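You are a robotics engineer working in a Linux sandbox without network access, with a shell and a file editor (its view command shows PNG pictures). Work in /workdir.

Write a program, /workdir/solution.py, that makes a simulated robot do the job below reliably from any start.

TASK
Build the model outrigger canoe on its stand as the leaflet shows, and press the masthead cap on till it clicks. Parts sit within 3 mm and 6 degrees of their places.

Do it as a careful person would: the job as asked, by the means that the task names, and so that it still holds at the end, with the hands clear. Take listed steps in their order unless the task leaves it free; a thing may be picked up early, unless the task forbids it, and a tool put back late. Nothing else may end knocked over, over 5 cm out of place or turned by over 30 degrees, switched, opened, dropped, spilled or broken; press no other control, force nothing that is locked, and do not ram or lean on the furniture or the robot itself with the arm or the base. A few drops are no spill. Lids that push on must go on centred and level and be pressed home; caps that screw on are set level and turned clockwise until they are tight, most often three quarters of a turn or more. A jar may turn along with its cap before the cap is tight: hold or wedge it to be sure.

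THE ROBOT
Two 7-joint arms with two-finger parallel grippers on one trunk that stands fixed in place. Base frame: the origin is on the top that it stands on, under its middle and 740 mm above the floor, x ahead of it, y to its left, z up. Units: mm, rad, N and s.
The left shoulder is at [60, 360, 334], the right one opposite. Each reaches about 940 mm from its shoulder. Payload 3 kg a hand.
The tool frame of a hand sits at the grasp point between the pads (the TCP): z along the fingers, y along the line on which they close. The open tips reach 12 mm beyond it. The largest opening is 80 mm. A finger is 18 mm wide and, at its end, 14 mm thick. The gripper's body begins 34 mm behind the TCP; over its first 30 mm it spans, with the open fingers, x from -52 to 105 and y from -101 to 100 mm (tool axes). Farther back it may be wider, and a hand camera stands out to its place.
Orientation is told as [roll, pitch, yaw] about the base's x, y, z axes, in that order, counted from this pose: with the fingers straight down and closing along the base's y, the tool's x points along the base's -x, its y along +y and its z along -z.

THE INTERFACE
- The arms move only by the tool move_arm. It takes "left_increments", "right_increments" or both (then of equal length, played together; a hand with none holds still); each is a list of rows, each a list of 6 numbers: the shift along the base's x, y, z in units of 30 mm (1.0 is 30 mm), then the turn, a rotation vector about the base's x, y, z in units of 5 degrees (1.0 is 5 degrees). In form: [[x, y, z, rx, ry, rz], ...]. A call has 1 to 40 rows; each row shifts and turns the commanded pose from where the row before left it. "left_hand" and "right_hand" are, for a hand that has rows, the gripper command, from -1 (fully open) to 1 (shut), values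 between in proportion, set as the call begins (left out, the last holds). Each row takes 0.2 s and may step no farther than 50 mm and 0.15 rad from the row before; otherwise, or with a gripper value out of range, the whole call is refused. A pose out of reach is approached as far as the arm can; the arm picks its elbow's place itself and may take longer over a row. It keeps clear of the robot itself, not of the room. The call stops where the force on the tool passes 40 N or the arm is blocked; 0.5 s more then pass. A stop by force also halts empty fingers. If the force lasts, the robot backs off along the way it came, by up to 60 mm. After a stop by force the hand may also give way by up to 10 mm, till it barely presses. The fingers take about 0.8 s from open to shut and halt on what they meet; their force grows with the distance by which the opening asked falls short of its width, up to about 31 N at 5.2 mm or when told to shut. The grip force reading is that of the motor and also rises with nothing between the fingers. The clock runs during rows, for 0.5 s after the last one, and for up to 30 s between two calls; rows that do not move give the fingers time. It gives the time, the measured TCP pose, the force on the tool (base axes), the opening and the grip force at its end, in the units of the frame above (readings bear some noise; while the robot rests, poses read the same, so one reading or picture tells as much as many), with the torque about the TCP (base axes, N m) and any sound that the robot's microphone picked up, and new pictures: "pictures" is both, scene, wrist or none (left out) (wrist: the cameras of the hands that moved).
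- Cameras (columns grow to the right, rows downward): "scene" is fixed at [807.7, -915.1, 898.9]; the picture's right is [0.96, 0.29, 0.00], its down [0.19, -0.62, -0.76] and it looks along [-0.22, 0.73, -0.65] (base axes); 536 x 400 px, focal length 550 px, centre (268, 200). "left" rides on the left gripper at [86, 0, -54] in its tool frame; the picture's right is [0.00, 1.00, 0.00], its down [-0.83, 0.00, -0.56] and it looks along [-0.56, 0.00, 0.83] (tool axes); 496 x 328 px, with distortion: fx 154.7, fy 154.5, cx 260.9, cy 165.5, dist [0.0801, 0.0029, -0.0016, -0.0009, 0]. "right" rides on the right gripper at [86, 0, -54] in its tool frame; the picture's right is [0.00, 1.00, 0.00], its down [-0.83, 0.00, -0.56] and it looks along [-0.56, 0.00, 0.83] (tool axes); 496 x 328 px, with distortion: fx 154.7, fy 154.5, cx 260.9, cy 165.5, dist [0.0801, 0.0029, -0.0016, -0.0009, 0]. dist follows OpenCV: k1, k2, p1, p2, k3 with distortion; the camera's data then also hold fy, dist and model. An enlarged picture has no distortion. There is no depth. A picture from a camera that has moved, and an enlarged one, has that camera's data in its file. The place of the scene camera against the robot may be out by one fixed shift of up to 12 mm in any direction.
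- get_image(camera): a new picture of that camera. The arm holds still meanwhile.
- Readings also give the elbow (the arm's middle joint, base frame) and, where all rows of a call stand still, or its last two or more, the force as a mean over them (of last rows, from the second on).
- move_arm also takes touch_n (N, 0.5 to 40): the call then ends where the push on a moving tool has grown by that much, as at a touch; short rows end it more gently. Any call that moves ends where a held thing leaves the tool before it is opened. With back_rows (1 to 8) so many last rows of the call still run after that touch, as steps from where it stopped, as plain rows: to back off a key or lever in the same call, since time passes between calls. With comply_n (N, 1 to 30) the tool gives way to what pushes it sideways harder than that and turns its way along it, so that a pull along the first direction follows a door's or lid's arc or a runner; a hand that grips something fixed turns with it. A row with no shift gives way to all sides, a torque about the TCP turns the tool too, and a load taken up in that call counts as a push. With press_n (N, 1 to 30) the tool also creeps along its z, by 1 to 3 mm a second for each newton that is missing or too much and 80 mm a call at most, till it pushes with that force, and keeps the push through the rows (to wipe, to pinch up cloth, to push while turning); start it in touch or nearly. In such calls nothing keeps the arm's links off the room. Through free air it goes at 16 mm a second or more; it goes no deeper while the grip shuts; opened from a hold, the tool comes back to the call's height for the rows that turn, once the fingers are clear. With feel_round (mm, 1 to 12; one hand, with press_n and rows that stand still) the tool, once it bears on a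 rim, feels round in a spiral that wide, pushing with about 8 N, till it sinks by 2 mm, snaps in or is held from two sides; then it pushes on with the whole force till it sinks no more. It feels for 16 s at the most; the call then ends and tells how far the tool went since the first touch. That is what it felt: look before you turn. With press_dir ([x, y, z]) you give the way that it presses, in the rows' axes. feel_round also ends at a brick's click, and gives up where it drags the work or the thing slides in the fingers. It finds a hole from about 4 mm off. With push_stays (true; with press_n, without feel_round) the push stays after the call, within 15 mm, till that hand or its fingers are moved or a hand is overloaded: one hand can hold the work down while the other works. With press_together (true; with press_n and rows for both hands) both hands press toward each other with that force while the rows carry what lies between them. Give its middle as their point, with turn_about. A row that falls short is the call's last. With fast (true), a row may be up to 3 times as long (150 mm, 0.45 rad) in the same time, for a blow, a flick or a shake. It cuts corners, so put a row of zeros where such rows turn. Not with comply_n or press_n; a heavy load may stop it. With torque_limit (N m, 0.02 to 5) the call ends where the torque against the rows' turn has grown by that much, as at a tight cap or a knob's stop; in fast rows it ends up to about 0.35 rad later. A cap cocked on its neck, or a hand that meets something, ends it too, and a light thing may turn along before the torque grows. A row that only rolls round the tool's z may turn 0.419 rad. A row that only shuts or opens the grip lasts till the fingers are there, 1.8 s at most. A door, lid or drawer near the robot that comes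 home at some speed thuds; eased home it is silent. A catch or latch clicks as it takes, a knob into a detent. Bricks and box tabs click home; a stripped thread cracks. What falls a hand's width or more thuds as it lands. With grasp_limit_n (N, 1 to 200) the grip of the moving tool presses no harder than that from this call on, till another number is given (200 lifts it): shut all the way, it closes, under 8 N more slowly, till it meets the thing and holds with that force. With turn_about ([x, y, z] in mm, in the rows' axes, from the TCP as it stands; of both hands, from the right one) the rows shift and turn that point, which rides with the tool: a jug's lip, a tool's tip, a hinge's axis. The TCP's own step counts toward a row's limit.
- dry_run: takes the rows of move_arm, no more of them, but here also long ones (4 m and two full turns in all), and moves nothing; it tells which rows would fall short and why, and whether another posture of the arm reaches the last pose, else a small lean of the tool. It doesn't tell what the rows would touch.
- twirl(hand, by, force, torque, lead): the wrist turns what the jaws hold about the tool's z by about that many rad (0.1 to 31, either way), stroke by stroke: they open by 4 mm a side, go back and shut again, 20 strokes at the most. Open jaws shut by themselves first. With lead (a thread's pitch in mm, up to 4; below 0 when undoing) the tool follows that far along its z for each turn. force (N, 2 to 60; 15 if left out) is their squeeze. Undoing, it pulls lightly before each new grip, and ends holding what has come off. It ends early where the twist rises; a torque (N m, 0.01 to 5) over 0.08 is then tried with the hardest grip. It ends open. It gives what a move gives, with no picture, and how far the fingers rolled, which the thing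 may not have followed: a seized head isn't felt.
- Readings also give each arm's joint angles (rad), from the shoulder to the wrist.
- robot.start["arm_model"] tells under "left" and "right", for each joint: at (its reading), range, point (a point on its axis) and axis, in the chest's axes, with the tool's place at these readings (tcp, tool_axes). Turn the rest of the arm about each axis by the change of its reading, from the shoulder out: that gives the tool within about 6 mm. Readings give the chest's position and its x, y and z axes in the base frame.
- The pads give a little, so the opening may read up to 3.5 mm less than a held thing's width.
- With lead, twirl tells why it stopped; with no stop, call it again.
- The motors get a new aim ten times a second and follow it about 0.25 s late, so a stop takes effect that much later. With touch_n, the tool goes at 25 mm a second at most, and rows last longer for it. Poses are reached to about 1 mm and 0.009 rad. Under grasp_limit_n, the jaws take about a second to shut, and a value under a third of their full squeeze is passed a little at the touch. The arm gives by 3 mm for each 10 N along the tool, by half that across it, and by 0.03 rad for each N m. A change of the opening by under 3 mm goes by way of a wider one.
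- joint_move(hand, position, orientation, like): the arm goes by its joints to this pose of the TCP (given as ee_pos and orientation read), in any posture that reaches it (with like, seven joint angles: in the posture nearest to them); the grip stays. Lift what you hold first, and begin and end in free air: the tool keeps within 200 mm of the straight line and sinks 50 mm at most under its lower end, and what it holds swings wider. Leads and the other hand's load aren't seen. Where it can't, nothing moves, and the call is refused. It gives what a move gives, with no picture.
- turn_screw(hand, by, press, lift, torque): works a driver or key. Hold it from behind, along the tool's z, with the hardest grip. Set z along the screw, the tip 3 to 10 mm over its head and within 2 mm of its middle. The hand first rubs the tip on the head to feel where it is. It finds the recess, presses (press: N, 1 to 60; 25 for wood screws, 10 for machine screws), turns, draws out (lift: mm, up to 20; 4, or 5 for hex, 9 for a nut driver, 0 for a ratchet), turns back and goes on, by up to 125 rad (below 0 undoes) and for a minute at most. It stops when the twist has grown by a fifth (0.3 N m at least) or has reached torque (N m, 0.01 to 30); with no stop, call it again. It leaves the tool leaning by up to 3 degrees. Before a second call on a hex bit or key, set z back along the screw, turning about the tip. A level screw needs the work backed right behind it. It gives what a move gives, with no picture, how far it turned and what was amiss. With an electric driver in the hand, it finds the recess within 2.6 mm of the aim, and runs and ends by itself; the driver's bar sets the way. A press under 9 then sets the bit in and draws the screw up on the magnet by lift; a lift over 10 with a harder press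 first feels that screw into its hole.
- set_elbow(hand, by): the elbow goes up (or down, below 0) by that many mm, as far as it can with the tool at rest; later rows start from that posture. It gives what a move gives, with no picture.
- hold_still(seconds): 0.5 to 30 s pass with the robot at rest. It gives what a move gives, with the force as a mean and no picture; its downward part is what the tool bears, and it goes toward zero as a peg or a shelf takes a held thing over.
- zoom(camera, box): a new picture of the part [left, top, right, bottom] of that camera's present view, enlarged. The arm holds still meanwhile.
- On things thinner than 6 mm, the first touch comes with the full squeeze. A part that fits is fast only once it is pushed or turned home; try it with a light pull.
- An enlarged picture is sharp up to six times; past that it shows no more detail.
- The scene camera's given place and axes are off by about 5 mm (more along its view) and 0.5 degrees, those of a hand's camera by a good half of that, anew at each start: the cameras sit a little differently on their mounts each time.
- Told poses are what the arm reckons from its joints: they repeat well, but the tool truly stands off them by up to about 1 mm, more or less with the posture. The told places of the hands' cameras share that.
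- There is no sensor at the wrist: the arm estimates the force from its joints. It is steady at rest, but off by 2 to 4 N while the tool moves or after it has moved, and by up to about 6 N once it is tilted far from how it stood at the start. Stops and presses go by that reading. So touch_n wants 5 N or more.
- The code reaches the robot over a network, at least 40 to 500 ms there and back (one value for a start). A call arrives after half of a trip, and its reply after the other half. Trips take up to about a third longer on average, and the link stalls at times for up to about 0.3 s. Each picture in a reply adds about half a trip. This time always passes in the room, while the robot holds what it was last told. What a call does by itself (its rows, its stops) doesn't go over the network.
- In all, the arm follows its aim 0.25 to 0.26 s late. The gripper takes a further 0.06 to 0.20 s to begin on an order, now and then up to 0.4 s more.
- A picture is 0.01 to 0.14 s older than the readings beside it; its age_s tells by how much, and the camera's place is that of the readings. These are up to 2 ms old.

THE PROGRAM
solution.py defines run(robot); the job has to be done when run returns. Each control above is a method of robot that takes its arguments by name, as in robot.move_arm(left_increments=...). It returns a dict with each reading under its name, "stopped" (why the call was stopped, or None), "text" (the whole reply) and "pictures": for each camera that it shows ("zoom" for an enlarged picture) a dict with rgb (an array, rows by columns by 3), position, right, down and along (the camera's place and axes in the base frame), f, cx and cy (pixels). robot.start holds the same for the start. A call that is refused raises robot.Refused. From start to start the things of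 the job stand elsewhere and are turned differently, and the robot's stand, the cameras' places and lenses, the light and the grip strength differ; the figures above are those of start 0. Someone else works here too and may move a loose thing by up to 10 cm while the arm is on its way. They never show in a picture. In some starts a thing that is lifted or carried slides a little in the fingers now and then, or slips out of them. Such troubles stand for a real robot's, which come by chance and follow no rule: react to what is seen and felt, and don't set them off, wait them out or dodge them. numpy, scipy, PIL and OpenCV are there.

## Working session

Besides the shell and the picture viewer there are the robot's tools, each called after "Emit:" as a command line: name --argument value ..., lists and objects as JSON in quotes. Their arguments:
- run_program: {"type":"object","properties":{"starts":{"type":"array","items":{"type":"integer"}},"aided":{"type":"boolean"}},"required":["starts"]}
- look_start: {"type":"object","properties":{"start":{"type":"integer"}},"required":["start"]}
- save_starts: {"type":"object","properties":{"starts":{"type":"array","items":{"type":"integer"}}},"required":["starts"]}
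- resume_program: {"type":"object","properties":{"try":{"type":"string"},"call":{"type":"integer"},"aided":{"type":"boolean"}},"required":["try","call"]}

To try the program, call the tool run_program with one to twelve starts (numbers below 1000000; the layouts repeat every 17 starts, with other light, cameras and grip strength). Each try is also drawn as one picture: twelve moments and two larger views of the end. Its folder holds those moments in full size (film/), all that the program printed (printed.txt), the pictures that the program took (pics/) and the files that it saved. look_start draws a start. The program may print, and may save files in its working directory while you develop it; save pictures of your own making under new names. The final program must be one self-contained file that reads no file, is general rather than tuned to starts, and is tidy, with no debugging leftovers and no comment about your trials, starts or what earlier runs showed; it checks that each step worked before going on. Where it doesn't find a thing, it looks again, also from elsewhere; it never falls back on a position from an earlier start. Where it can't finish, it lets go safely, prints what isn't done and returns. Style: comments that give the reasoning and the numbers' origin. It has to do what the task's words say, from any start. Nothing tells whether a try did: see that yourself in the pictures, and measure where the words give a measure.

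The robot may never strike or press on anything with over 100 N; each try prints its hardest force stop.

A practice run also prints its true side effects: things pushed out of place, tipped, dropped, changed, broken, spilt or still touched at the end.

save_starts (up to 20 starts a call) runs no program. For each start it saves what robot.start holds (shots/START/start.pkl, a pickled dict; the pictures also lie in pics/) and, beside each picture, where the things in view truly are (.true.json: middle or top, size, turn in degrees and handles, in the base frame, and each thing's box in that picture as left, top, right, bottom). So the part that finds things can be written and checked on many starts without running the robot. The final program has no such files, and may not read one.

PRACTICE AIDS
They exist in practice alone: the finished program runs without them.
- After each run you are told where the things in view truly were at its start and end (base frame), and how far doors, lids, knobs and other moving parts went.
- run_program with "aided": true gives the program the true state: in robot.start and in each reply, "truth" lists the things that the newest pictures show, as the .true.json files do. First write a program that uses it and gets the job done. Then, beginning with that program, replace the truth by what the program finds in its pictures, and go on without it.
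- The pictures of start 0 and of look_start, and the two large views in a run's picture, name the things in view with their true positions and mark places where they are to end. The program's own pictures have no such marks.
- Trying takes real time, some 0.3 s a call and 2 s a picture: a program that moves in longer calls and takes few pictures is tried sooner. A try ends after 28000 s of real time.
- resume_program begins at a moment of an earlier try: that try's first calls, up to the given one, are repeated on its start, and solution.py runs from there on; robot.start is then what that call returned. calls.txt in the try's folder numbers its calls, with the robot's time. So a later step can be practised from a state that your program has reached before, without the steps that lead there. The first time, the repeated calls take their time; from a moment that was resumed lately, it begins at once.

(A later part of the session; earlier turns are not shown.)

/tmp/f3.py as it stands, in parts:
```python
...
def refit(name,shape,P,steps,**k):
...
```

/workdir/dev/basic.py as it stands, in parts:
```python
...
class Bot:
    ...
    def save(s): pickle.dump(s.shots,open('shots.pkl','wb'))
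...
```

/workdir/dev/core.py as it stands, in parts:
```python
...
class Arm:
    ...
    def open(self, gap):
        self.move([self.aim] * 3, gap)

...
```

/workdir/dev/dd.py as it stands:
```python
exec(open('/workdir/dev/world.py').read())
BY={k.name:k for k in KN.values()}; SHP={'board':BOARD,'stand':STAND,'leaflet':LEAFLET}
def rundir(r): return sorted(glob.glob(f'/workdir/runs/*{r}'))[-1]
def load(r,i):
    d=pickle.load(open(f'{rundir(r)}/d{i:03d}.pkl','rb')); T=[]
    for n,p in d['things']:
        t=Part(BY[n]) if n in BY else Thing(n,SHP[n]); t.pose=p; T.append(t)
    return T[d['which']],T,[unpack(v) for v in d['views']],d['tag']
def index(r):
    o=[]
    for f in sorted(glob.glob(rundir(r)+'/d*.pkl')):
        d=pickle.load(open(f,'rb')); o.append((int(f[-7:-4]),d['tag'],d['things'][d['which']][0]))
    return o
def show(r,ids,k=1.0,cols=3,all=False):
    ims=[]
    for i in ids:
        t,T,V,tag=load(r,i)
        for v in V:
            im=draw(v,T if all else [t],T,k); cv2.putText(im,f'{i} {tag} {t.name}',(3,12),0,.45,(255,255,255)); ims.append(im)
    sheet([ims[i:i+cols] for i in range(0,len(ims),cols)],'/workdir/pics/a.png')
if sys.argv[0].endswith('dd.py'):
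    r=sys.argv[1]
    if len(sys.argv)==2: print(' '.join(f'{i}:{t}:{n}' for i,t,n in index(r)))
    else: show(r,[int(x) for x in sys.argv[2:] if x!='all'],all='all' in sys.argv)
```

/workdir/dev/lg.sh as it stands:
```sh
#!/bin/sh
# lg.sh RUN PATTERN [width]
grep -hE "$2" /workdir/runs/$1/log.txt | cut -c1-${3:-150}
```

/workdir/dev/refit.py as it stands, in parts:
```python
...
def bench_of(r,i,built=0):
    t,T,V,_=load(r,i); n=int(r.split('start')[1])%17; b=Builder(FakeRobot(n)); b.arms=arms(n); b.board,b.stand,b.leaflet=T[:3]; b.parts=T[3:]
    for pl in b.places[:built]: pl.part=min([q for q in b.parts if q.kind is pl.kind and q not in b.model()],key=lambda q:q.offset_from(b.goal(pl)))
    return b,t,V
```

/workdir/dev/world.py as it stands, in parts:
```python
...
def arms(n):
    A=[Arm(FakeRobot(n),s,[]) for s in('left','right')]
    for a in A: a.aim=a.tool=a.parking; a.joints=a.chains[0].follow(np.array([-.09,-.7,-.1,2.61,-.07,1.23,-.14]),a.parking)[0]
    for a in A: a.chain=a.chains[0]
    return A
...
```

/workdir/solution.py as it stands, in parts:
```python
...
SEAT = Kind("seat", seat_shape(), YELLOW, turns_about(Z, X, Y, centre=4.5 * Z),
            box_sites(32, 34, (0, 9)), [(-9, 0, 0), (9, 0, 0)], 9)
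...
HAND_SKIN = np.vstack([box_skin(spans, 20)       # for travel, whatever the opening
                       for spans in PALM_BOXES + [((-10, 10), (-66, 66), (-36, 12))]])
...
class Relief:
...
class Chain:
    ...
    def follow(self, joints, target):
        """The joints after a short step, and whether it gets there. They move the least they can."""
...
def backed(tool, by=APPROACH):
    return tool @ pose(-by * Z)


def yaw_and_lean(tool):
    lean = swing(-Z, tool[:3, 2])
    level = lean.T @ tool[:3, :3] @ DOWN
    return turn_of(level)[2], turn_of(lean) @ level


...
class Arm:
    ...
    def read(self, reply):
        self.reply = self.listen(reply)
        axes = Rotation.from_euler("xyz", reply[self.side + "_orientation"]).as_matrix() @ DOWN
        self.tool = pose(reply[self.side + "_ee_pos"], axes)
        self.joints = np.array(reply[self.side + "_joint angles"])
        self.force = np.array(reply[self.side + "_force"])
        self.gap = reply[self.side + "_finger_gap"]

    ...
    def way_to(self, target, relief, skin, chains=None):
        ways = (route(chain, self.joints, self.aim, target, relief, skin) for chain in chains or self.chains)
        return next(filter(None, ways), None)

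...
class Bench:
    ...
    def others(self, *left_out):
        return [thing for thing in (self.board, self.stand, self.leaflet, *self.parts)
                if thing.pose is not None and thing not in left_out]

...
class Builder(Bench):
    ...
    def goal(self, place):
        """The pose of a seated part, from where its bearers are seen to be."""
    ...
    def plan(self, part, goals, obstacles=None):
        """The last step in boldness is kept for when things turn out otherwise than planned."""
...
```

Emit:
run_program --starts '[53,38,40,42,46,39,49,50]'

```text
start 53: the program ran to its end; ended at 1236 s after 786 calls; force stops 0; side effects: none; picture: runs/019_start53/film.png
truly, at the start (base frame, mm): canoe hull middle [435.0, -197.0, 42.0], turned 90.0 degrees; outrigger float middle [647.0, 308.0, 10.0], turned -138.0 degrees; cross boom middle [625.0, -395.0, 24.0], turned 180.0 degrees; outrigger float middle [620.0, 140.0, 41.0], turned 180.0 degrees; cross boom middle [625.0, -445.0, 24.0], turned 180.0 degrees; mast block middle [533.0, -525.0, 9.0], turned -4.0 degrees; stern seat middle [368.0, -490.0, 11.0], turned 113.0 degrees; canoe rudder middle [425.0, -415.0, 51.0], turned 90.0 degrees; canoe tiller middle [685.0, -299.0, 26.0], turned 90.0 degrees; canoe mast middle [625.0, 192.0, 93.0], turned 90.0 degrees; lateen sail middle [437.0, 105.0, 112.0], turned 90.0 degrees; masthead cap middle [542.0, 216.0, 21.0], turned 34.0 degrees; model stand middle [610.0, -140.0, 33.0], turned 90.0 degrees; canoe work board middle [555.0, -140.0, 66.0], turned 90.0 degrees; canoe leaflet middle [270.0, -173.0, 133.0], turned 91.0 degrees
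truly, at the end (base frame, mm): canoe hull middle [610.0, -137.0, 54.0], turned 90.0 degrees; outrigger float middle [690.0, -140.0, 53.0], turned -90.0 degrees; cross boom middle [610.0, -200.0, 73.0], turned -180.0 degrees; outrigger float middle [530.0, -140.0, 53.0], turned -90.0 degrees; cross boom middle [610.0, -80.0, 73.0], turned -180.0 degrees; mast block middle [609.0, -132.0, 77.0], turned -90.0 degrees; stern seat middle [609.0, -239.0, 73.0], turned 90.0 degrees; canoe rudder middle [609.0, -308.0, 71.0], turned 90.0 degrees; canoe tiller middle [610.0, -275.0, 94.0], turned 90.0 degrees; canoe mast middle [608.0, -136.0, 149.0], turned 90.0 degrees; lateen sail middle [603.0, -138.0, 202.0], turned 92.0 degrees; masthead cap middle [606.0, -140.0, 228.0], turned 20.0 degrees; canoe leaflet middle [270.0, -173.0, 133.0], turned 91.0 degrees
truly, parts that move: yellow box right front ear turns from 90 (shut) to 0 (open) degrees: -0 at the start, -0 to -0 on the way, -0 at the end
no grip on the float suited its place, so it was laid down anew
no grip on the seat suited its place, so it was laid down anew
Not done, or not seen to be right: mast

start 38: the program ran to its end; ended at 1197 s after 767 calls; force stops 1, the hardest at 40 N; side effects: none; picture: runs/019_start38/film.png
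truly, at the start (base frame, mm): canoe hull middle [349.0, -147.0, 42.0], turned -87.0 degrees; outrigger float middle [570.0, 135.0, 41.0], turned 180.0 degrees; cross boom middle [575.0, -345.0, 24.0], turned 180.0 degrees; outrigger float middle [570.0, 190.0, 41.0], turned 180.0 degrees; cross boom middle [575.0, -395.0, 24.0], turned 180.0 degrees; mast block middle [526.0, -469.0, 16.0], turned -145.0 degrees; stern seat middle [552.0, -291.0, 17.0], turned -55.0 degrees; canoe tiller middle [635.0, -250.0, 26.0], turned 90.0 degrees; canoe mast middle [575.0, 242.0, 93.0], turned 90.0 degrees; lateen sail middle [387.0, 155.0, 112.0], turned 90.0 degrees; masthead cap middle [434.0, -56.0, 21.0], turned 71.0 degrees; model stand middle [560.0, -90.0, 33.0], turned 90.0 degrees; canoe work board middle [505.0, -90.0, 66.0], turned 90.0 degrees
truly, at the end (base frame, mm): canoe hull middle [560.0, -87.0, 54.0], turned 90.0 degrees; outrigger float middle [640.0, -90.0, 53.0], turned -90.0 degrees; cross boom middle [560.0, -150.0, 73.0], turned -180.0 degrees; outrigger float middle [480.0, -90.0, 53.0], turned -90.0 degrees; cross boom middle [561.0, -31.0, 73.0], turned -180.0 degrees; mast block middle [560.0, -82.0, 77.0], turned -90.0 degrees; stern seat middle [560.0, -189.0, 73.0], turned -90.0 degrees; canoe rudder middle [560.0, -259.0, 71.0], turned 90.0 degrees; canoe tiller middle [560.0, -225.0, 94.0], turned 90.0 degrees; canoe mast middle [557.0, -85.0, 149.0], turned 89.0 degrees; lateen sail middle [552.0, -88.0, 202.0], turned 89.0 degrees; masthead cap middle [554.0, -89.0, 228.0], turned -37.0 degrees
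the hull has slipped out of the fingers
the right arm did not arrive: stopped in row 1 (right hand): the held thing left the tool; the commanded pose is now the measured one
the hull has slipped out of the fingers
the mast block has slipped out of the fingers
the right arm did not arrive: stopped in row 1 (right hand): the held thing left the tool; the commanded pose is now the measured one
The canoe is built and its cap has clicked.

start 40: the program ran to its end; ended at 1530 s after 769 calls; force stops 0; side effects: none; picture: runs/019_start40/film.png
truly, at the start (base frame, mm): canoe hull middle [435.0, -147.0, 42.0], turned 90.0 degrees; outrigger float middle [620.0, 135.0, 41.0], turned 180.0 degrees; cross boom middle [625.0, -345.0, 24.0], turned 180.0 degrees; outrigger float middle [620.0, 190.0, 41.0], turned 180.0 degrees; cross boom middle [625.0, -395.0, 24.0], turned 180.0 degrees; mast block middle [398.0, -461.0, 18.0], turned -119.0 degrees; stern seat middle [335.0, -347.0, 5.0], turned 13.0 degrees; canoe rudder middle [425.0, -365.0, 51.0], turned 90.0 degrees; canoe tiller middle [685.0, -250.0, 26.0], turned 90.0 degrees; canoe mast middle [625.0, 242.0, 93.0], turned 90.0 degrees; lateen sail middle [437.0, 155.0, 112.0], turned 90.0 degrees; masthead cap middle [491.0, 108.0, 21.0], turned 123.0 degrees; canoe work board middle [555.0, -90.0, 66.0], turned 90.0 degrees; model stand middle [610.0, -90.0, 33.0], turned 90.0 degrees; canoe leaflet middle [249.0, -85.0, 133.0], turned 93.0 degrees
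truly, at the end (base frame, mm): canoe hull middle [611.0, -87.0, 54.0], turned 90.0 degrees; outrigger float middle [531.0, -90.0, 53.0], turned -90.0 degrees; cross boom middle [610.0, -150.0, 73.0], turned 180.0 degrees; outrigger float middle [690.0, -90.0, 53.0], turned 90.0 degrees; cross boom middle [611.0, -30.0, 73.0], turned 180.0 degrees; mast block middle [611.0, -83.0, 77.0], turned -90.0 degrees; stern seat middle [611.0, -190.0, 73.0], turned 90.0 degrees; canoe rudder middle [611.0, -258.0, 71.0], turned 90.0 degrees; canoe tiller middle [611.0, -225.0, 94.0], turned 90.0 degrees; canoe mast middle [608.0, -87.0, 149.0], turned 90.0 degrees; lateen sail middle [603.0, -89.0, 202.0], turned 91.0 degrees; masthead cap middle [605.0, -91.0, 228.0], turned 94.0 degrees
no grip on the seat suited its place, so it was laid down anew
The canoe is built and its cap has clicked.

start 42: the program ran to its end; ended at 1265 s after 738 calls; force stops 0; side effects: none; picture: runs/019_start42/film.png
truly, at the start (base frame, mm): canoe hull middle [385.0, -47.0, 42.0], turned 90.0 degrees; outrigger float middle [520.0, 423.0, 29.0], turned 26.0 degrees; cross boom middle [575.0, -245.0, 24.0], turned 180.0 degrees; outrigger float middle [570.0, 290.0, 41.0], turned 180.0 degrees; cross boom middle [575.0, -295.0, 24.0], turned 180.0 degrees; mast block middle [508.0, -363.0, 15.0], turned 0.0 degrees; stern seat middle [273.0, -267.0, 5.0], turned -49.0 degrees; canoe rudder middle [375.0, -265.0, 51.0], turned 90.0 degrees; canoe tiller middle [635.0, -149.0, 26.0], turned 90.0 degrees; canoe mast middle [575.0, 342.0, 93.0], turned 90.0 degrees; lateen sail middle [387.0, 255.0, 112.0], turned 90.0 degrees; masthead cap middle [435.0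, 270.0, 21.0], turned -96.0 degrees; model stand middle [560.0, 10.0, 33.0], turned 90.0 degrees; canoe work board middle [505.0, 10.0, 66.0], turned 90.0 degrees; canoe leaflet middle [207.0, -5.0, 133.0], turned 94.0 degrees
truly, at the end (base frame, mm): canoe hull middle [560.0, 13.0, 54.0], turned 90.0 degrees; outrigger float middle [640.0, 10.0, 53.0], turned 90.0 degrees; cross boom middle [560.0, -50.0, 73.0], turned -180.0 degrees; outrigger float middle [480.0, 10.0, 53.0], turned -90.0 degrees; cross boom middle [560.0, 70.0, 73.0], turned -180.0 degrees; mast block middle [560.0, 17.0, 77.0], turned -89.0 degrees; stern seat middle [561.0, -89.0, 73.0], turned -90.0 degrees; canoe rudder middle [561.0, -158.0, 71.0], turned 90.0 degrees; canoe tiller middle [561.0, -125.0, 94.0], turned 90.0 degrees; canoe mast middle [557.0, 14.0, 149.0], turned 90.0 degrees; lateen sail middle [552.0, 12.0, 202.0], turned 90.0 degrees; masthead cap middle [554.0, 11.0, 228.0], turned -95.0 degrees
no grip on the seat suited its place, so it was laid down anew
The canoe is built and its cap has clicked.

start 46: the program ran to its end; ended at 1182 s after 747 calls; force stops 0; side effects: none; picture: runs/019_start46/film.png
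truly, at the start (base frame, mm): canoe hull middle [435.0, -47.0, 42.0], turned 90.0 degrees; outrigger float middle [620.0, 235.0, 41.0], turned 180.0 degrees; cross boom middle [625.0, -245.0, 24.0], turned 180.0 degrees; outrigger float middle [682.0, 417.0, 30.0], turned 104.0 degrees; cross boom middle [625.0, -295.0, 24.0], turned 180.0 degrees; mast block middle [581.0, -191.0, 21.0], turned -48.0 degrees; stern seat middle [322.0, -286.0, 5.0], turned -57.0 degrees; canoe rudder middle [425.0, -265.0, 51.0], turned 90.0 degrees; canoe tiller middle [685.0, -149.0, 26.0], turned 90.0 degrees; canoe mast middle [625.0, 342.0, 93.0], turned 90.0 degrees; lateen sail middle [437.0, 255.0, 112.0], turned 90.0 degrees; masthead cap middle [595.0, 397.0, 9.0], turned 153.0 degrees; model stand middle [610.0, 10.0, 33.0], turned 90.0 degrees; canoe work board middle [555.0, 10.0, 66.0], turned 90.0 degrees; canoe leaflet middle [249.0, 19.0, 133.0], turned 88.0 degrees
truly, at the end (base frame, mm): canoe hull middle [610.0, 13.0, 54.0], turned 90.0 degrees; outrigger float middle [690.0, 11.0, 53.0], turned -90.0 degrees; cross boom middle [610.0, 70.0, 73.0], turned -180.0 degrees; outrigger float middle [530.0, 10.0, 53.0], turned -90.0 degrees; cross boom middle [610.0, -50.0, 73.0], turned -180.0 degrees; mast block middle [610.0, 17.0, 77.0], turned -89.0 degrees; stern seat middle [611.0, -89.0, 73.0], turned -90.0 degrees; canoe rudder middle [611.0, -158.0, 71.0], turned 90.0 degrees; canoe tiller middle [611.0, -125.0, 94.0], turned 90.0 degrees; canoe mast middle [608.0, 14.0, 149.0], turned 90.0 degrees; lateen sail middle [602.0, 12.0, 202.0], turned 92.0 degrees; masthead cap middle [605.0, 11.0, 228.0], turned 154.0 degrees
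truly, parts that move: yellow box inner wall turns from 90 (shut) to 0 (open) degrees: 0 at the start, 0 to 0 on the way, 0 at the end; yellow box wall top turns from 90 (shut) to 0 (open) degrees: -0 at the start, -0 to -0 on the way, -0 at the end
no grip on the seat suited its place, so it was laid down anew
The canoe is built and its cap has clicked.

start 39: the program ran to its end; ended at 800 s after 483 calls; force stops 8, the hardest at 54 N; side effects: none; picture: runs/019_start39/film.png
truly, at the start (base frame, mm): canoe hull middle [435.0, -197.0, 42.0], turned 90.0 degrees; outrigger float middle [392.0, 143.0, 41.0], turned -88.0 degrees; cross boom middle [625.0, -395.0, 24.0], turned 180.0 degrees; outrigger float middle [705.0, 170.0, 41.0], turned 101.0 degrees; cross boom middle [625.0, -445.0, 24.0], turned 180.0 degrees; mast block middle [431.0, -507.0, 19.0], turned 100.0 degrees; stern seat middle [502.0, -333.0, 17.0], turned -111.0 degrees; canoe rudder middle [425.0, -415.0, 51.0], turned 90.0 degrees; canoe tiller middle [685.0, -300.0, 26.0], turned 90.0 degrees; canoe mast middle [625.0, 192.0, 93.0], turned 90.0 degrees; lateen sail middle [437.0, 105.0, 112.0], turned 90.0 degrees; masthead cap middle [488.0, -137.0, 21.0], turned -19.0 degrees; model stand middle [610.0, -140.0, 33.0], turned 90.0 degrees; canoe work board middle [555.0, -140.0, 66.0], turned 90.0 degrees; canoe leaflet middle [250.0, -118.0, 133.0], turned 85.0 degrees
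truly, at the end (base frame, mm): canoe hull middle [610.0, -138.0, 54.0], turned 90.0 degrees; outrigger float middle [690.0, -141.0, 53.0], turned -91.0 degrees; cross boom middle [609.0, -201.0, 73.0], turned 180.0 degrees; outrigger float middle [530.0, -141.0, 53.0], turned 90.0 degrees; cross boom middle [610.0, -81.0, 73.0], turned 180.0 degrees; mast block middle [431.0, -507.0, 19.0], turned 100.0 degrees; stern seat middle [610.0, -240.0, 73.0], turned -90.0 degrees; canoe rudder middle [425.0, -415.0, 51.0], turned 90.0 degrees; canoe tiller middle [685.0, -300.0, 26.0], turned 90.0 degrees; canoe mast middle [625.0, 192.0, 93.0], turned 90.0 degrees; lateen sail middle [437.0, 105.0, 112.0], turned 90.0 degrees; masthead cap middle [488.0, -137.0, 21.0], turned -19.0 degrees; canoe leaflet middle [250.0, -118.0, 133.0], turned 85.0 degrees
the right arm did not arrive: stopped in row 15 (right hand): the force on the tool passed its limit at 44 N (the readings are from after the stop); the commanded pose is now the measured one
the right arm did not arrive: stopped in row 5 (right hand): the force on the tool passed its limit at 54 N (the readings are from after the stop); the commanded pose is now the measured one
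the right arm did not arrive: stopped in row 5 (right hand): the force on the tool passed its limit at 43 N (the readings are from after the stop); the commanded pose is now the measured one
the right arm did not arrive: stopped in row 15 (right hand): the force on the tool passed its limit at 43 N (the readings are from after the stop); the commanded pose is now the measured one
the right arm did not arrive: stopped in row 5 (right hand): the force on the tool passed its limit at 51 N (the readings are from after the stop); the commanded pose is now the measured one
the right arm did not arrive: stopped in row 5 (right hand): the force on the tool passed its limit at 42 N (the readings are from after the stop); the commanded pose is now the measured one
the right arm did not arrive: stopped in row 15 (right hand): the force on the tool passed its limit at 40 N (the readings are from after the stop); the commanded pose is now the measured one
the right arm did not arrive: stopped in row 6 (right hand): the force on the tool passed its limit at 48 N (the readings are from after the stop); the commanded pose is now the measured one
Not done, or not seen to be right: mast block, rudder, tiller, mast, sail, cap

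start 49: the program ran to its end; ended at 749 s after 437 calls; force stops 0; side effects: none; picture: runs/019_start49/film.png
truly, at the start (base frame, mm): canoe hull middle [435.0, -47.0, 42.0], turned 90.0 degrees; outrigger float middle [596.0, 420.0, 29.0], turned 154.0 degrees; cross boom middle [625.0, -245.0, 24.0], turned 180.0 degrees; outrigger float middle [620.0, 290.0, 41.0], turned 180.0 degrees; cross boom middle [625.0, -295.0, 24.0], turned 180.0 degrees; mast block middle [518.0, -357.0, 18.0], turned 164.0 degrees; stern seat middle [339.0, -312.0, 5.0], turned 94.0 degrees; canoe rudder middle [425.0, -265.0, 51.0], turned 90.0 degrees; canoe tiller middle [685.0, -149.0, 26.0], turned 90.0 degrees; canoe mast middle [625.0, 342.0, 93.0], turned 90.0 degrees; lateen sail middle [437.0, 255.0, 112.0], turned 90.0 degrees; masthead cap middle [579.0, 253.0, 21.0], turned -7.0 degrees; model stand middle [610.0, 10.0, 33.0], turned 90.0 degrees; canoe work board middle [555.0, 10.0, 66.0], turned 90.0 degrees; canoe leaflet middle [266.0, 4.0, 133.0], turned 91.0 degrees
truly, at the end (base frame, mm): canoe hull middle [610.0, 13.0, 54.0], turned 90.0 degrees; outrigger float middle [689.0, 10.0, 53.0], turned 90.0 degrees; cross boom middle [610.0, -50.0, 73.0], turned 180.0 degrees; outrigger float middle [530.0, 10.0, 53.0], turned -90.0 degrees; cross boom middle [610.0, 70.0, 73.0], turned -180.0 degrees; mast block middle [528.0, -183.0, 21.0], turned 120.0 degrees; stern seat middle [339.0, -312.0, 5.0], turned 94.0 degrees; canoe rudder middle [425.0, -265.0, 51.0], turned 90.0 degrees; canoe tiller middle [685.0, -149.0, 26.0], turned 90.0 degrees; canoe mast middle [625.0, 342.0, 93.0], turned 90.0 degrees; lateen sail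 middle [437.0, 255.0, 112.0], turned 90.0 degrees; masthead cap middle [579.0, 253.0, 21.0], turned -7.0 degrees
the right arm did not arrive: 68 mm short
the right arm did not arrive: 67 mm short
the right arm did not arrive: 66 mm short
the right arm did not arrive: 67 mm short
the right arm did not arrive: 66 mm short
the right arm did not arrive: 65 mm short
the right arm did not arrive: 68 mm short
the right arm did not arrive: 67 mm short
Not done, or not seen to be right: seat, mast block, rudder, tiller, mast, sail, cap

start 50: the program ran to its end; ended at 1218 s after 752 calls; force stops 0; side effects: none; picture: runs/019_start50/film.png
truly, at the start (base frame, mm): canoe hull middle [422.0, -60.0, 42.0], turned -90.0 degrees; outrigger float middle [570.0, 235.0, 41.0], turned 180.0 degrees; cross boom middle [575.0, -245.0, 24.0], turned 180.0 degrees; outrigger float middle [570.0, 290.0, 41.0], turned 180.0 degrees; cross boom middle [575.0, -295.0, 24.0], turned 180.0 degrees; mast block middle [611.0, -374.0, 15.0], turned 32.0 degrees; stern seat middle [380.0, -331.0, 17.0], turned -25.0 degrees; canoe rudder middle [375.0, -265.0, 51.0], turned 90.0 degrees; canoe tiller middle [635.0, -149.0, 26.0], turned 90.0 degrees; canoe mast middle [575.0, 342.0, 93.0], turned 90.0 degrees; lateen sail middle [387.0, 255.0, 112.0], turned 90.0 degrees; masthead cap middle [423.0, 339.0, 21.0], turned -176.0 degrees; model stand middle [560.0, 10.0, 33.0], turned 90.0 degrees; canoe work board middle [505.0, 10.0, 66.0], turned 90.0 degrees; canoe leaflet middle [199.0, 60.0, 133.0], turned 93.0 degrees
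truly, at the end (base frame, mm): canoe hull middle [560.0, 12.0, 54.0], turned 90.0 degrees; outrigger float middle [640.0, 10.0, 53.0], turned -90.0 degrees; cross boom middle [560.0, -50.0, 73.0], turned 180.0 degrees; outrigger float middle [480.0, 10.0, 53.0], turned -90.0 degrees; cross boom middle [560.0, 70.0, 73.0], turned -180.0 degrees; mast block middle [560.0, 17.0, 77.0], turned 90.0 degrees; stern seat middle [560.0, -90.0, 73.0], turned -90.0 degrees; canoe rudder middle [560.0, -159.0, 71.0], turned 90.0 degrees; canoe tiller middle [560.0, -125.0, 94.0], turned 90.0 degrees; canoe mast middle [557.0, 14.0, 149.0], turned 86.0 degrees; lateen sail middle [551.0, 11.0, 202.0], turned 87.0 degrees; masthead cap middle [553.0, 10.0, 228.0], turned 135.0 degrees
the boom has slipped out of the fingers
the right arm did not arrive: stopped in row 1 (right hand): the held thing left the tool; the commanded pose is now the measured one
The canoe is built and its cap has clicked.
```

```bash
cd /workdir
dev/lg.sh 019_start39 'plan .* mast block|!' 230 | sed -n '2,8p'; echo; dev/lg.sh 019_start49 'plan .* (seat|mast block)|in the way|TROUBLE' 230 | head -7; echo; dev/lg.sh 019_start53 'sits mast |review mast |seated mast 0' 120 | tail -8
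```

```text
   ! 181.30 stopped in row 7 (right hand): the force on the tool changed by as much as was asked; the commanded pose now l None
   ! 201.40 stopped in row 7 (right hand): the force on the tool changed by as much as was asked; the commanded pose now l None
   ! 210.40 stopped in row 3 (right hand): it sank and bears again, or is held from two sides; the commanded pose is now t None
   ! 395.10 stopped in row 9 (left hand): the force on the tool changed by as much as was asked; the commanded pose now li None
   ! 546.00 stopped in row 12 (right hand): the force on the tool changed by as much as was asked; the commanded pose now  None
   ! 682.50 stopped in row 15 (right hand): the force on the tool passed its limit at 44 N (the readings are from after th None
   ! 684.30 stopped in row 5 (right hand): the force on the tool passed its limit at 54 N (the readings are from after the None

in the way mast block
plan right mast block cost 0.59 grip (0.00 0.39 15.5) 48.00 64.00 64.00 [72.91 (7.74 -19.6 0.00)] [30.00 (0.00 7.50 -0.00)] high 62.24 caution 1 legs 1 1 tries 1 8
plan right seat cost 0.52 grip (0.00 -1.00 14.0) 32.00 48.00 48.00 [-174.05 (0.00 0.00 0.00)] [5.95 (0.00 0.00 0.00)] high 153.00 caution 1 legs 2 2 tries 4 16
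TROUBLE the right arm did not arrive: 68 mm short
TROUBLE the right arm did not arrive: 67 mm short
TROUBLE the right arm did not arrive: 66 mm short
TROUBLE the right arm did not arrive: 67 mm short

seated mast 0.81 32 (0.03 -0.09 -0.01 0.97 0.73 -0.00)
seated mast 0.93 628 (-0.01 0.62 0.15 0.23 0.02 -0.05)
seated mast 0.84 394 (-0.41 -0.32 0.04 -0.16 0.48 2.28)
review mast block 0.92
sits mast block 0.86 0.56 (-0.37 0.54 -0.56 0.37 -0.39 -0.13)
seated mast 0.93 2183 (-1.13 2.93 0.60 1.66 0.47 -0.01)
review mast 0.94
sits mast 2.66 2.04 (0.66 2.57 0.17 0.32 -2.74 0.00)
```

View /workdir/runs/019_start39/film.png

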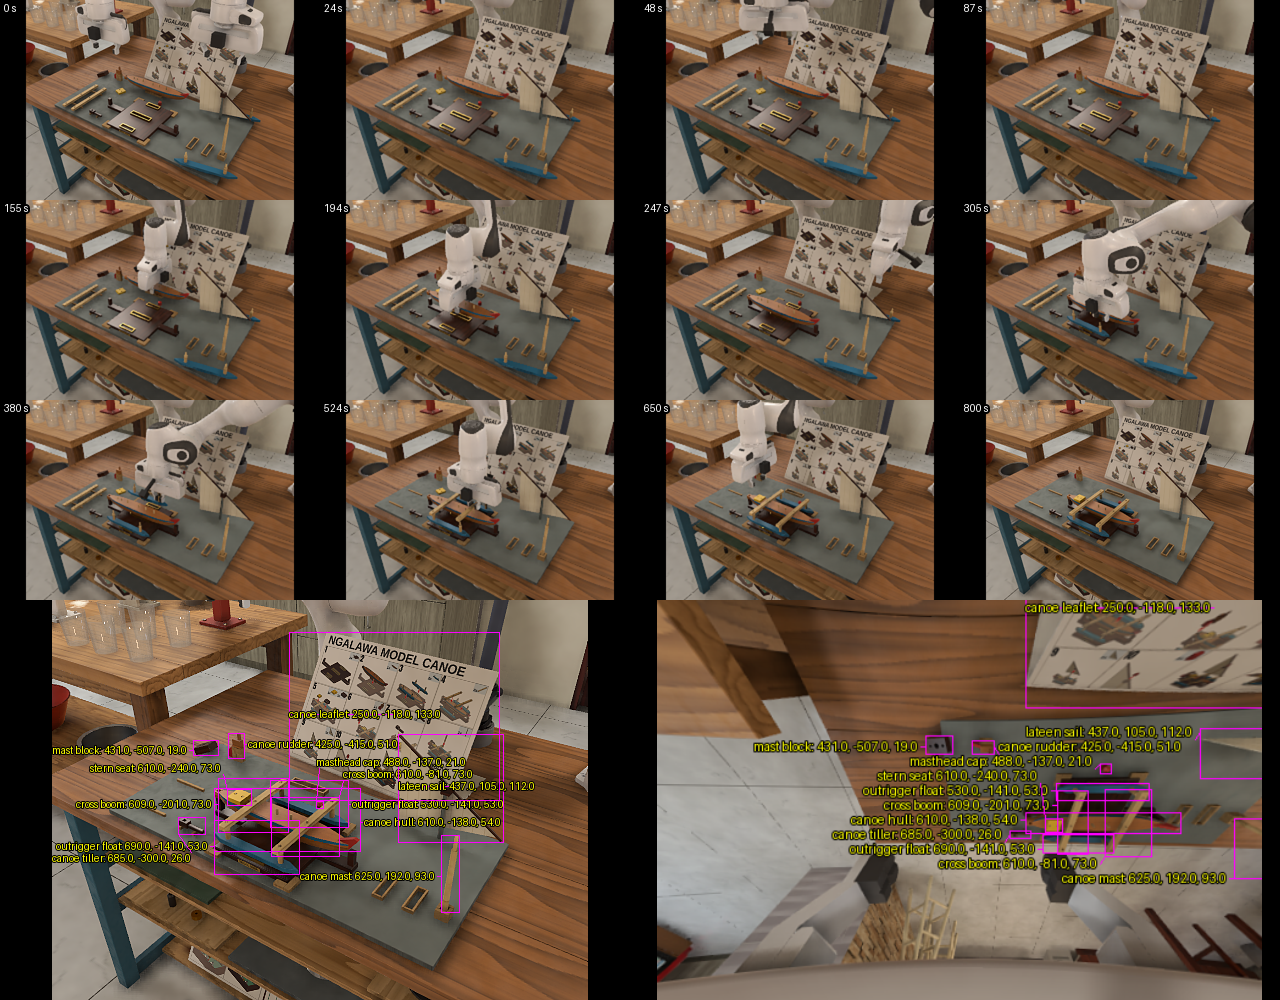

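```bash
cd /workdir && dev/lg.sh 019_start39 'leads mast block|stock mast block|===== mast block|inspect mast block' 200 | head -12; sed -n '405,425p' runs/019_start39/calls.txt | tr '\n' ';'; ls runs/019_start39/film | tr '\n' ' '; python3 dev/dd.py 019_start39 | tr ' ' '\n' | tail -6 | tr '\n' ' '; ls runs/019_start39/pics | tail -3
```

```text
leads mast block [[0.24 (424.7 -502.0 9.00)] [0.34 (458.5 -704.1 9.00)] [0.34 (458.4 -704.2 9.00)] [0.32 (450.1 -701.7 9.00)]]
===== mast block 658.20 cpu 88 rss 378
inspect mast block 0.08 (458.6 -702.8 9.26) (0.02 0.08 1.00) (2.04 6.91 177.3)
leads mast block [[0.36 (401.0 -783.1 9.00)] [0.00 (177.8 -765.5 9.00)] [0.00 (177.8 -723.5 9.00)] [0.00 (177.8 -681.5 9.00)]]
===== mast block 682.50 cpu 91 rss 378
===== mast block 684.30 cpu 91 rss 378
stock mast block -0.17
leads mast block [[0.25 (428.0 -501.9 9.00)] [0.36 (458.3 -707.2 9.00)] [0.34 (446.8 -702.3 9.00)] [0.36 (458.3 -707.2 9.00)]]
===== mast block 712.10 cpu 95 rss 378
inspect mast block 0.08 (457.9 -705.7 10.1) (0.00 0.13 0.99) (-0.35 11.6 174.7)
leads mast block [[0.39 (398.7 -789.6 9.00)] [0.00 (177.8 -765.5 9.00)] [0.00 (177.8 -723.5 9.00)] [0.00 (177.8 -681.5 9.00)]]
===== mast block 737.90 cpu 98 rss 378
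405 649.6 s move_arm;406 651.4 s move_arm;407 652.6 s hold_still;408 652.8 s zoom;409 657.1 s move_arm;410 658.2 s hold_still;411 658.4 s zoom;412 665.9 s move_arm;413 667.1 s hold_still;414 667.2 s zoom;415 671.5 s move_arm;416 672.7 s hold_still;417 672.9 s zoom;418 676.7 s move_arm;419 678.0 s hold_still;420 678.2 s zoom;421 682.5 s move_arm;422 684.3 s move_arm;423 686.0 s move_arm;424 693.5 s move_arm;425 694.6 s hold_still;00_0s.png 01_24s.png 02_48s.png 03_87s.png 04_155s.png 05_194s.png 06_247s.png 07_305s.png 08_380s.png 09_524s.png 10_650s.png 11_800s.png 57:review:stand 58:inspect:mast block 59:review:stand 60:inspect:mast block 523_zoom.png
526_zoom.json
526_zoom.png
```

```bash
cd /workdir && python3 - <<'E'
from PIL import Image
import glob
fs=sorted(glob.glob('runs/019_start39/pics/*_zoom.png'))
o=Image.new('RGB',(496*3,328*2))
for k,f in enumerate([fs[1],fs[-3],fs[-2],fs[-1],fs[-5],fs[-7]]): o.paste(Image.open(f),(496*(k%3),328*(k//3)))
o.save('pics/a.png')
E
```

```text
(no output)
```

View /workdir/pics/a.png

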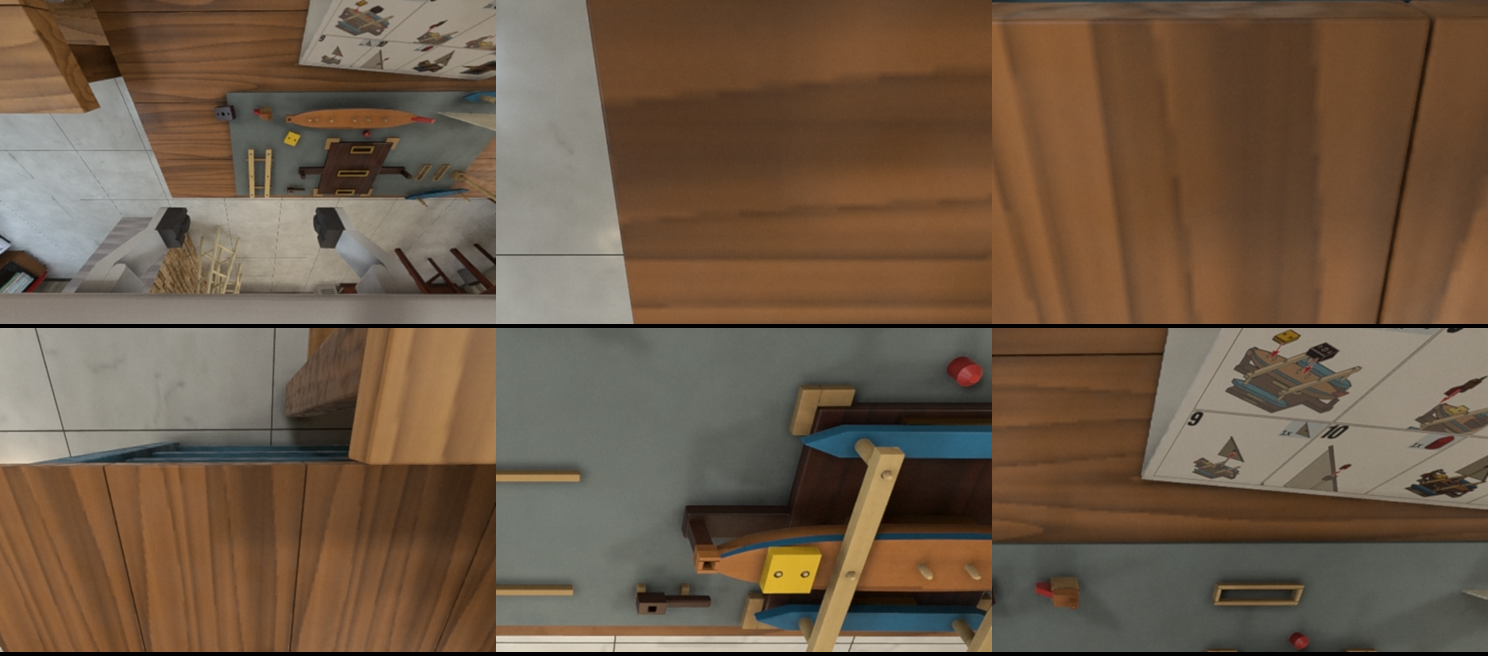

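```bash
cd /workdir && grep -vE "guess|^   #|eased|^stock|^leads" runs/019_start38/log.txt | cut -c1-140 | awk '/===== hull/{f=1} /===== float/{f=0} f' | head -60; echo ...; grep -vE "guess|^   #|eased|^stock|^leads|^review|^sits|^seated|^model" runs/019_start38/log.txt | cut -c1-140 | awk '/===== mast block/{f=1} /===== rudder/{f=0} f' | head -20; echo ...;  grep -vE "guess|^   #|eased|^stock|^leads|^review|^sits|^seated|^model" runs/019_start50/log.txt | cut -c1-140 | grep -B6 -A6 "has slipped"
```

```text
===== hull 84.60 cpu 56 rss 357
inspect hull 0.87 (349.2 -146.9 42.0) (-0.02 -0.00 1.00) (0.74 -0.71 -87.3)
plan right hull cost 2.14 grip (8.00 -4.11 59.0) 37.20 53.20 53.20 [-177.28 (0.00 -6.57 -0.00)] [-0.20 (-0.00 -7.50 0.00)] high 102.98 cauti
ready 0.93 413 (0.49 0.39 0.32 -0.67 0.08 0.06)
gripped 36.60 37.20 (0.19 0.10 0.12 -0.06 -0.23 -0.35) (-0.90 1.60 -0.90)
TROUBLE the hull has slipped out of the fingers
   ! 151.20 stopped in row 1 (right hand): the held thing left the tool; the commanded pose is now the measured one None
TROUBLE the right arm did not arrive: stopped in row 1 (right hand): the held thing left the tool; the commanded pose is now the measured on
===== hull 151.20 cpu 63 rss 357
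inspect hull 0.88 (349.7 -148.5 42.1) (-0.01 -0.00 1.00) (0.50 -0.22 -87.3)
plan right hull cost 2.15 grip (8.00 -4.11 59.0) 37.20 53.20 53.20 [-177.26 (-0.17 -7.03 -0.00)] [-0.20 (-0.00 -7.50 0.00)] high 103.01 caut
ready 0.91 419 (0.57 -0.12 0.04 -0.18 -0.13 -0.12)
gripped 36.60 37.20 (-0.46 -0.35 0.15 -0.30 0.06 0.09) (-0.50 1.10 0.70)
in hand 1 0.95 396 (0.03 0.17 -0.10 0.28 0.07 -0.12) 36.60
   ! 194.40 stopped in row 9 (right hand): the held thing left the tool; the commanded pose is now the measured one None
TROUBLE the hull has slipped out of the fingers
inspect hull 0.87 (385.0 -142.1 51.6) (0.00 0.01 1.00) (-0.43 -0.28 -112.9)
===== hull 220.70 cpu 74 rss 357
inspect hull 0.84 (384.6 -141.8 51.4) (0.00 -0.00 1.00) (-0.02 0.08 -113.1)
plan right hull cost 0.52 grip (10.9 0.00 40.0) 46.00 62.00 62.00 [66.89 (0.07 7.48 0.00)] [-90.20 (0.00 7.50 -0.00)] high 85.33 caution 1 l
ready 0.94 197 (0.24 -0.08 0.09 0.11 0.07 0.03)
gripped 45.50 46.00 (-0.19 -0.49 -0.43 -0.01 0.06 0.21) (-1.00 0.90 -0.60)
in hand 1 0.96 173 (0.39 0.25 -0.21 0.15 -0.07 -0.08) 45.50
in hand 1 0.73 171 (-0.28 0.09 0.23 -0.04 0.58 0.43) 45.10
in hand 4 0.95 171 (-5.27 0.13 1.73 0.03 3.83 0.32) 45.10
model 0.74 597 (0.25 -0.89 -0.03 0.01 0.01 0.13)
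in hand 1 0.96 174 (-0.06 0.03 0.06 -0.01 0.09 -0.03) 45.10
down (0.80 0.63 0.27) (-4.80 3.20 7.80)
in hand 1 0.94 173 (0.06 0.02 0.02 -0.02 -0.16 0.11) 45.10
proud (0.50 0.14) [0.92 0.32]
inspect hull 0.88 (560.2 -87.9 54.1) (0.00 0.00 1.00) (0.09 0.34 89.7)
model 0.85 587 (-0.23 0.48 0.03 0.00 0.00 -0.12)
sits hull 0.25 0.32 (-0.22 -0.02 0.10 0.26 0.17 -0.07)
seated hull 0.88 452 (-0.16 -0.20 0.05 0.00 0.00 -0.01)
...
===== mast block 670.00 cpu 104 rss 367
inspect mast block 0.79 (525.5 -469.4 15.4) (-0.01 -0.27 0.96) (14.9 -5.36 35.0)
plan right mast block cost 0.41 grip (0.39 0.00 2.03) 32.00 48.00 48.00 [36.01 (12.3 -2.07 0.00)] [89.64 (-0.02 7.56 -0.00)] high 110.00 cau
ready 0.90 316 (-0.08 -0.32 -0.45 0.04 -0.02 -0.04)
gripped 31.80 32.00 (-0.31 0.13 0.01 0.39 0.11 -0.09) (0.50 0.50 0.30)
TROUBLE the mast block has slipped out of the fingers
   ! 701.50 stopped in row 1 (right hand): the held thing left the tool; the commanded pose is now the measured one None
TROUBLE the right arm did not arrive: stopped in row 1 (right hand): the held thing left the tool; the commanded pose is now the measured on
===== mast block 701.50 cpu 109 rss 384
inspect mast block 0.87 (521.0 -466.1 16.5) (0.00 -0.30 0.95) (5.77 23.2 -148.8)
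plan right mast block cost 0.52 grip (0.39 0.00 17.0) 32.00 48.00 48.00 [30.64 (15.4 -1.18 -0.00)] [89.64 (-0.02 7.56 0.00)] high 111.06 cau
ready 0.91 312 (0.10 0.48 -0.17 -0.17 -0.71 -0.09)
gripped 31.80 32.00 (0.40 -0.50 0.23 0.25 0.02 0.45) (0.50 0.80 -0.10)
in hand 1 0.82 231 (-0.06 0.33 0.07 -0.37 -0.17 -0.01) 31.80
in hand 1 0.96 204 (0.02 0.04 0.00 -0.06 -0.04 -0.03) 31.80
in hand 1 0.96 203 (0.00 0.00 0.00 -0.02 -0.01 -0.00) 31.80
down (0.05 0.10 -0.57) (-2.00 0.80 5.00)
in hand 1 0.95 188 (-0.06 0.05 0.06 -0.03 -0.32 -0.10) 31.80
proud (-0.72 -0.55) [0.74 0.32]
inspect mast block 0.96 (560.4 -82.0 76.7) (0.00 -0.01 1.00) (0.34 -0.25 89.9)
...
inspect boom 0.98 (560.7 -49.1 72.7) (-0.00 0.03 1.00) (-1.98 -0.08 -0.04)
===== boom 500.70 cpu 82 rss 380
inspect boom 0.99 (575.7 -295.1 23.8) (-0.01 0.01 1.00) (-0.41 -0.30 -0.14)
plan right boom cost 0.68 grip (0.00 0.00 14.0) 14.00 30.00 24.00 [-0.14 (-0.41 -0.30 -0.00)] [0.07 (0.03 0.02 -0.00)] high 107.60 caution 1
ready 0.97 172 (-0.13 0.25 -0.05 -0.10 0.14 0.03)
gripped 13.50 14.00 (0.69 0.78 0.45 -0.15 0.10 -0.13) (-3.70 -0.50 -0.90)
TROUBLE the boom has slipped out of the fingers
   ! 530.70 stopped in row 1 (right hand): the held thing left the tool; the commanded pose is now the measured one None
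TROUBLE the right arm did not arrive: stopped in row 1 (right hand): the held thing left the tool; the commanded pose is now the measured on
===== boom 530.70 cpu 83 rss 380
inspect boom 0.99 (575.5 -293.8 23.7) (-0.01 0.05 1.00) (-2.62 -0.29 0.06)
plan right boom cost 0.70 grip (0.00 0.00 14.0) 14.00 30.00 24.00 [0.06 (-2.62 -0.29 0.00)] [0.07 (0.03 0.02 -0.00)] high 107.62 caution 1 l
ready 0.97 171 (-0.11 0.33 -0.06 -0.11 0.11 0.01)
```

```bash
cd /workdir && dev/lg.sh 019_start38 '!' 140 | grep -v "as much as was asked"; cat > /tmp/t15.py <<'E'
exec(open('/workdir/dev/refit.py').read())
I=index('019_start49'); k=[i for i,t,n in I if n=='seat'][0]
b,t,V=bench_of('019_start49',k,5); a=b.arms[1]; R=Relief(b.others())
for v in V:
    T=v.hands[0].pose; w=a.way_to(T,R,HAND_SKIN); a.joints=w.joints; a.aim=T; print(T[:3,3],yaw_and_lean(T)[0],a.joints)
pl=b.plan(t,b.goal(b.places[5])@SEAT.twins)
w=a.way_to(backed(pl.origin@pl.grip),R,HAND_SKIN); j=a.joints
for leg in w.up+[w.across]+w.down:
    for i,p in enumerate(leg):
        j,_=a.chain.follow(j,p)
        if i%3==0 or i==len(leg)-1: print(p[:3,3],round(yaw_and_lean(p)[0]),j)
    print()
E
python3 /tmp/t15.py 2>&1 | tail -n 24 | cut -c1-170; grep -l dry_run dev/*.py runs/*/solution.py | head
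```

```text
   ! 151.20 stopped in row 1 (right hand): the held thing left the tool; the commanded pose is now the measured one None
   ! 194.40 stopped in row 9 (right hand): the held thing left the tool; the commanded pose is now the measured one None
   ! 590.00 stopped in row 1 (right hand): the force on the tool passed its limit at 40 N (the readings are from after the None
   ! 701.50 stopped in row 1 (right hand): the held thing left the tool; the commanded pose is now the measured one None
   ! 1143.20  snap
Traceback (most recent call last):
  File "/tmp/t15.py", line 2, in <module>
    I=index('019_start49'); k=[i for i,t,n in I if n=='seat'][0]
                              ~~~~~~~~~~~~~~~~~~~~~~~~~~~~~~~^^^
IndexError: list index out of range
runs/010_start0/solution.py
runs/010_start10/solution.py
runs/010_start13/solution.py
runs/010_start16/solution.py
runs/010_start2/solution.py
runs/010_start3/solution.py
runs/010_start4/solution.py
```

```bash
cd /workdir && grep -vE "guess|^   #" runs/019_start38/log.txt | grep -B7 -A9 "590.00" | cut -c1-150; echo; grep -vE "guess|^   #|^review|^sits|^seated|^stock" runs/019_start49/log.txt | grep -A3 "===== seat" | head -9 | cut -c1-150; grep -n "dry_run" -B2 -A3 runs/010_start0/solution.py | tail -12 | cut -c1-200; grep -i -m3 "short\|reach" runs/010_start0/printed.txt | cut -c1-700
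```

```text
seated float 0.87 182 (0.28 0.00 0.06 0.02 -0.01 -0.10)
seated float 0.97 496 (0.34 0.05 -0.09 -0.00 -0.18 0.00)
in hand 1 0.97 157 (0.01 0.03 -0.04 -0.00 0.01 0.01) 13.70
  eased (0.42 0.03 -0.40) (0.34 -0.26 0.06) (0.36 0.29 0.29)
down (0.17 0.83 -0.20) (-1.60 -0.30 5.00)
in hand 1 0.96 148 (-0.09 0.03 -0.03 0.01 0.55 0.20) 13.70
proud (-0.42 0.07) [0.91 0.46]
   ! 590.00 stopped in row 1 (right hand): the force on the tool passed its limit at 40 N (the readings are from after the None
inspect boom 0.98 (560.6 -31.1 72.4) (-0.00 -0.01 -1.00) (-0.37 -180.0 0.62)
model 0.90 435 (-0.14 0.06 -0.26 0.00 0.00 -0.31)
seated hull 0.93 504 (-0.00 0.05 0.01 0.00 -0.00 -0.13)
seated float 0.95 173 (0.05 -0.13 0.00 0.00 -0.01 -0.02)
seated float 0.97 224 (0.18 0.05 0.07 -0.02 0.04 -0.15)
sits boom 0.59 0.42 (-0.41 -0.42 0.02 0.38 0.18 -0.02)
seated boom 0.97 346 (-0.21 -0.42 0.02 0.00 0.00 0.03)
===== seat 601.80 cpu 100 rss 367
inspect seat 0.98 (552.2 -291.3 16.2) (0.00 0.00 1.00) (0.13 0.30 125.0)

===== seat 584.10 cpu 79 rss 375
TROUBLE the right arm did not arrive: 68 mm short
===== seat 602.50 cpu 79 rss 375
TROUBLE the right arm did not arrive: 67 mm short
===== seat 604.00 cpu 79 rss 375
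TROUBLE the right arm did not arrive: 66 mm short
model 0.79 500 (0.21 -0.11 -0.03 0.00 0.00 -0.28)
===== boom 636.00 cpu 82 rss 375
--
25-        if abs(c[1]-B[1])<200: b.go(h,[450,B[1]+(330 if h=='left' else -330),330],R0); log.append((h,b.cmd[h],b.last[h+'_joint angles']))
26-    b.save(); pickle.dump((robot.start['arm_model'],log),open('log.pkl','wb'))
27:    open('dry.txt','w').write(str(robot.dry_run(left_increments=[[2,0,0,0,0,0],[30,0,0,0,0,0]]))+'\n'+str(robot.dry_run(left_increments=[[2,0,0,0,0,0]])))
```

```bash
cd /workdir && grep -B4 -A3 " 590.0 s" runs/019_start38/calls.txt | tr '\n' ';'; echo; dev/lg.sh 019_start38 'plan right boom|gripped 13' 200; head -c 900 runs/010_start0/dry.txt; echo;  grep -vE "guess|^   #|^seated|^stock" runs/019_start49/log.txt | awk '/===== seat 604/{f=1} f' | head -16 | cut -c1-120
```

```text
363 587.2 s move_arm;364 588.2 s hold_still;365 588.3 s zoom;366 589.1 s move_arm;367 590.0 s move_arm;368 591.8 s move_arm;369 593.7 s move_arm;370 595.5 s move_arm;
plan right boom cost 0.73 grip (-22.5 0.00 -4.00) 14.00 30.00 30.00 [-0.29 (-0.09 -0.28 -0.00)] [-0.23 (0.02 -0.03 -0.00)] high 106.42 caution 1 legs 1 1 tries 1 12
gripped 13.30 14.00 (-0.26 -0.35 0.17 0.04 0.29 0.24) (-0.20 0.80 0.20)
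plan right boom cost 0.33 grip (0.00 0.00 -4.00) 14.00 30.00 30.00 [-0.31 (-1.19 -0.33 -0.00)] [-0.07 (-0.01 -0.07 -0.00)] high 106.03 caution 1 legs 1 1 tries 1 2
gripped 13.70 14.00 (0.65 -0.07 0.14 0.05 0.21 0.04) (-0.30 0.40 -0.10)
{'stopped': None, 'text': 'left hand would fall short: row 2 (row 2: the arm is stretched; short by 544.0 mm and 0.0 rad; no clear posture reaches the last pose from here)', 'left hand would fall short': 'row 2 (row 2: the arm is stretched; short by 544.0 mm and 0.0 rad; no clear posture reaches the last pose from here)', 'truth': [{'name': 'canoe hull', 'centre': [335.0, -47.0, 42.0], 'size': [326.0, 46.0, 60.0], 'yaw': 90.0, 'tilt': 0, 'foot_top_z': [12.0, 72.0]}, {'name': 'outrigger float', 'centre': [520.0, 235.0, 41.0], 'size': [196.0, 20.0, 57.0], 'yaw': 180.0, 'tilt': 0, 'foot_top_z': [12.0, 69.0]}, {'name': 'cross boom', 'centre': [525.0, -245.0, 24.0], 'size': [188.0, 14.0, 9.0], 'yaw': 180.0, 'tilt': 0, 'foot_top_z': [19.0, 28.0]}, {'name': 'outrigger float', 'centre': [524.0, 440.0, 29.0], 'size': [196.0, 20.0, 57.0], 'yaw': -158.0, 'tilt': 0, 'foot_top_z': [0.0, 57.0]}, {'nam
===== seat 604.00 cpu 79 rss 375
TROUBLE the right arm did not arrive: 66 mm short
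model 0.79 500 (0.21 -0.11 -0.03 0.00 0.00 -0.28)
review hull 0.85
sits hull 0.57 0.24 (-0.47 -0.19 -0.26 -0.10 0.19 -0.11)
review float 0.75
sits float 0.49 0.21 (-0.13 -0.46 0.14 0.11 0.11 0.14)
review float 0.86
sits float 0.40 0.32 (0.02 -0.11 -0.38 0.29 -0.08 0.12)
review boom 0.96
sits boom 0.32 5.53 (0.25 0.04 0.19 -5.53 0.07 0.00)
review boom 0.83
sits boom 0.23 0.29 (0.18 0.10 -0.09 0.27 0.09 0.02)
===== boom 636.00 cpu 82 rss 375
inspect boom 0.98 (609.0 70.1 71.6) (-0.00 -0.03 1.00) (1.56 -0.17 0.50)
model 0.92 476 (-0.43 -0.03 -0.20 0.00 -0.00 0.29)
```

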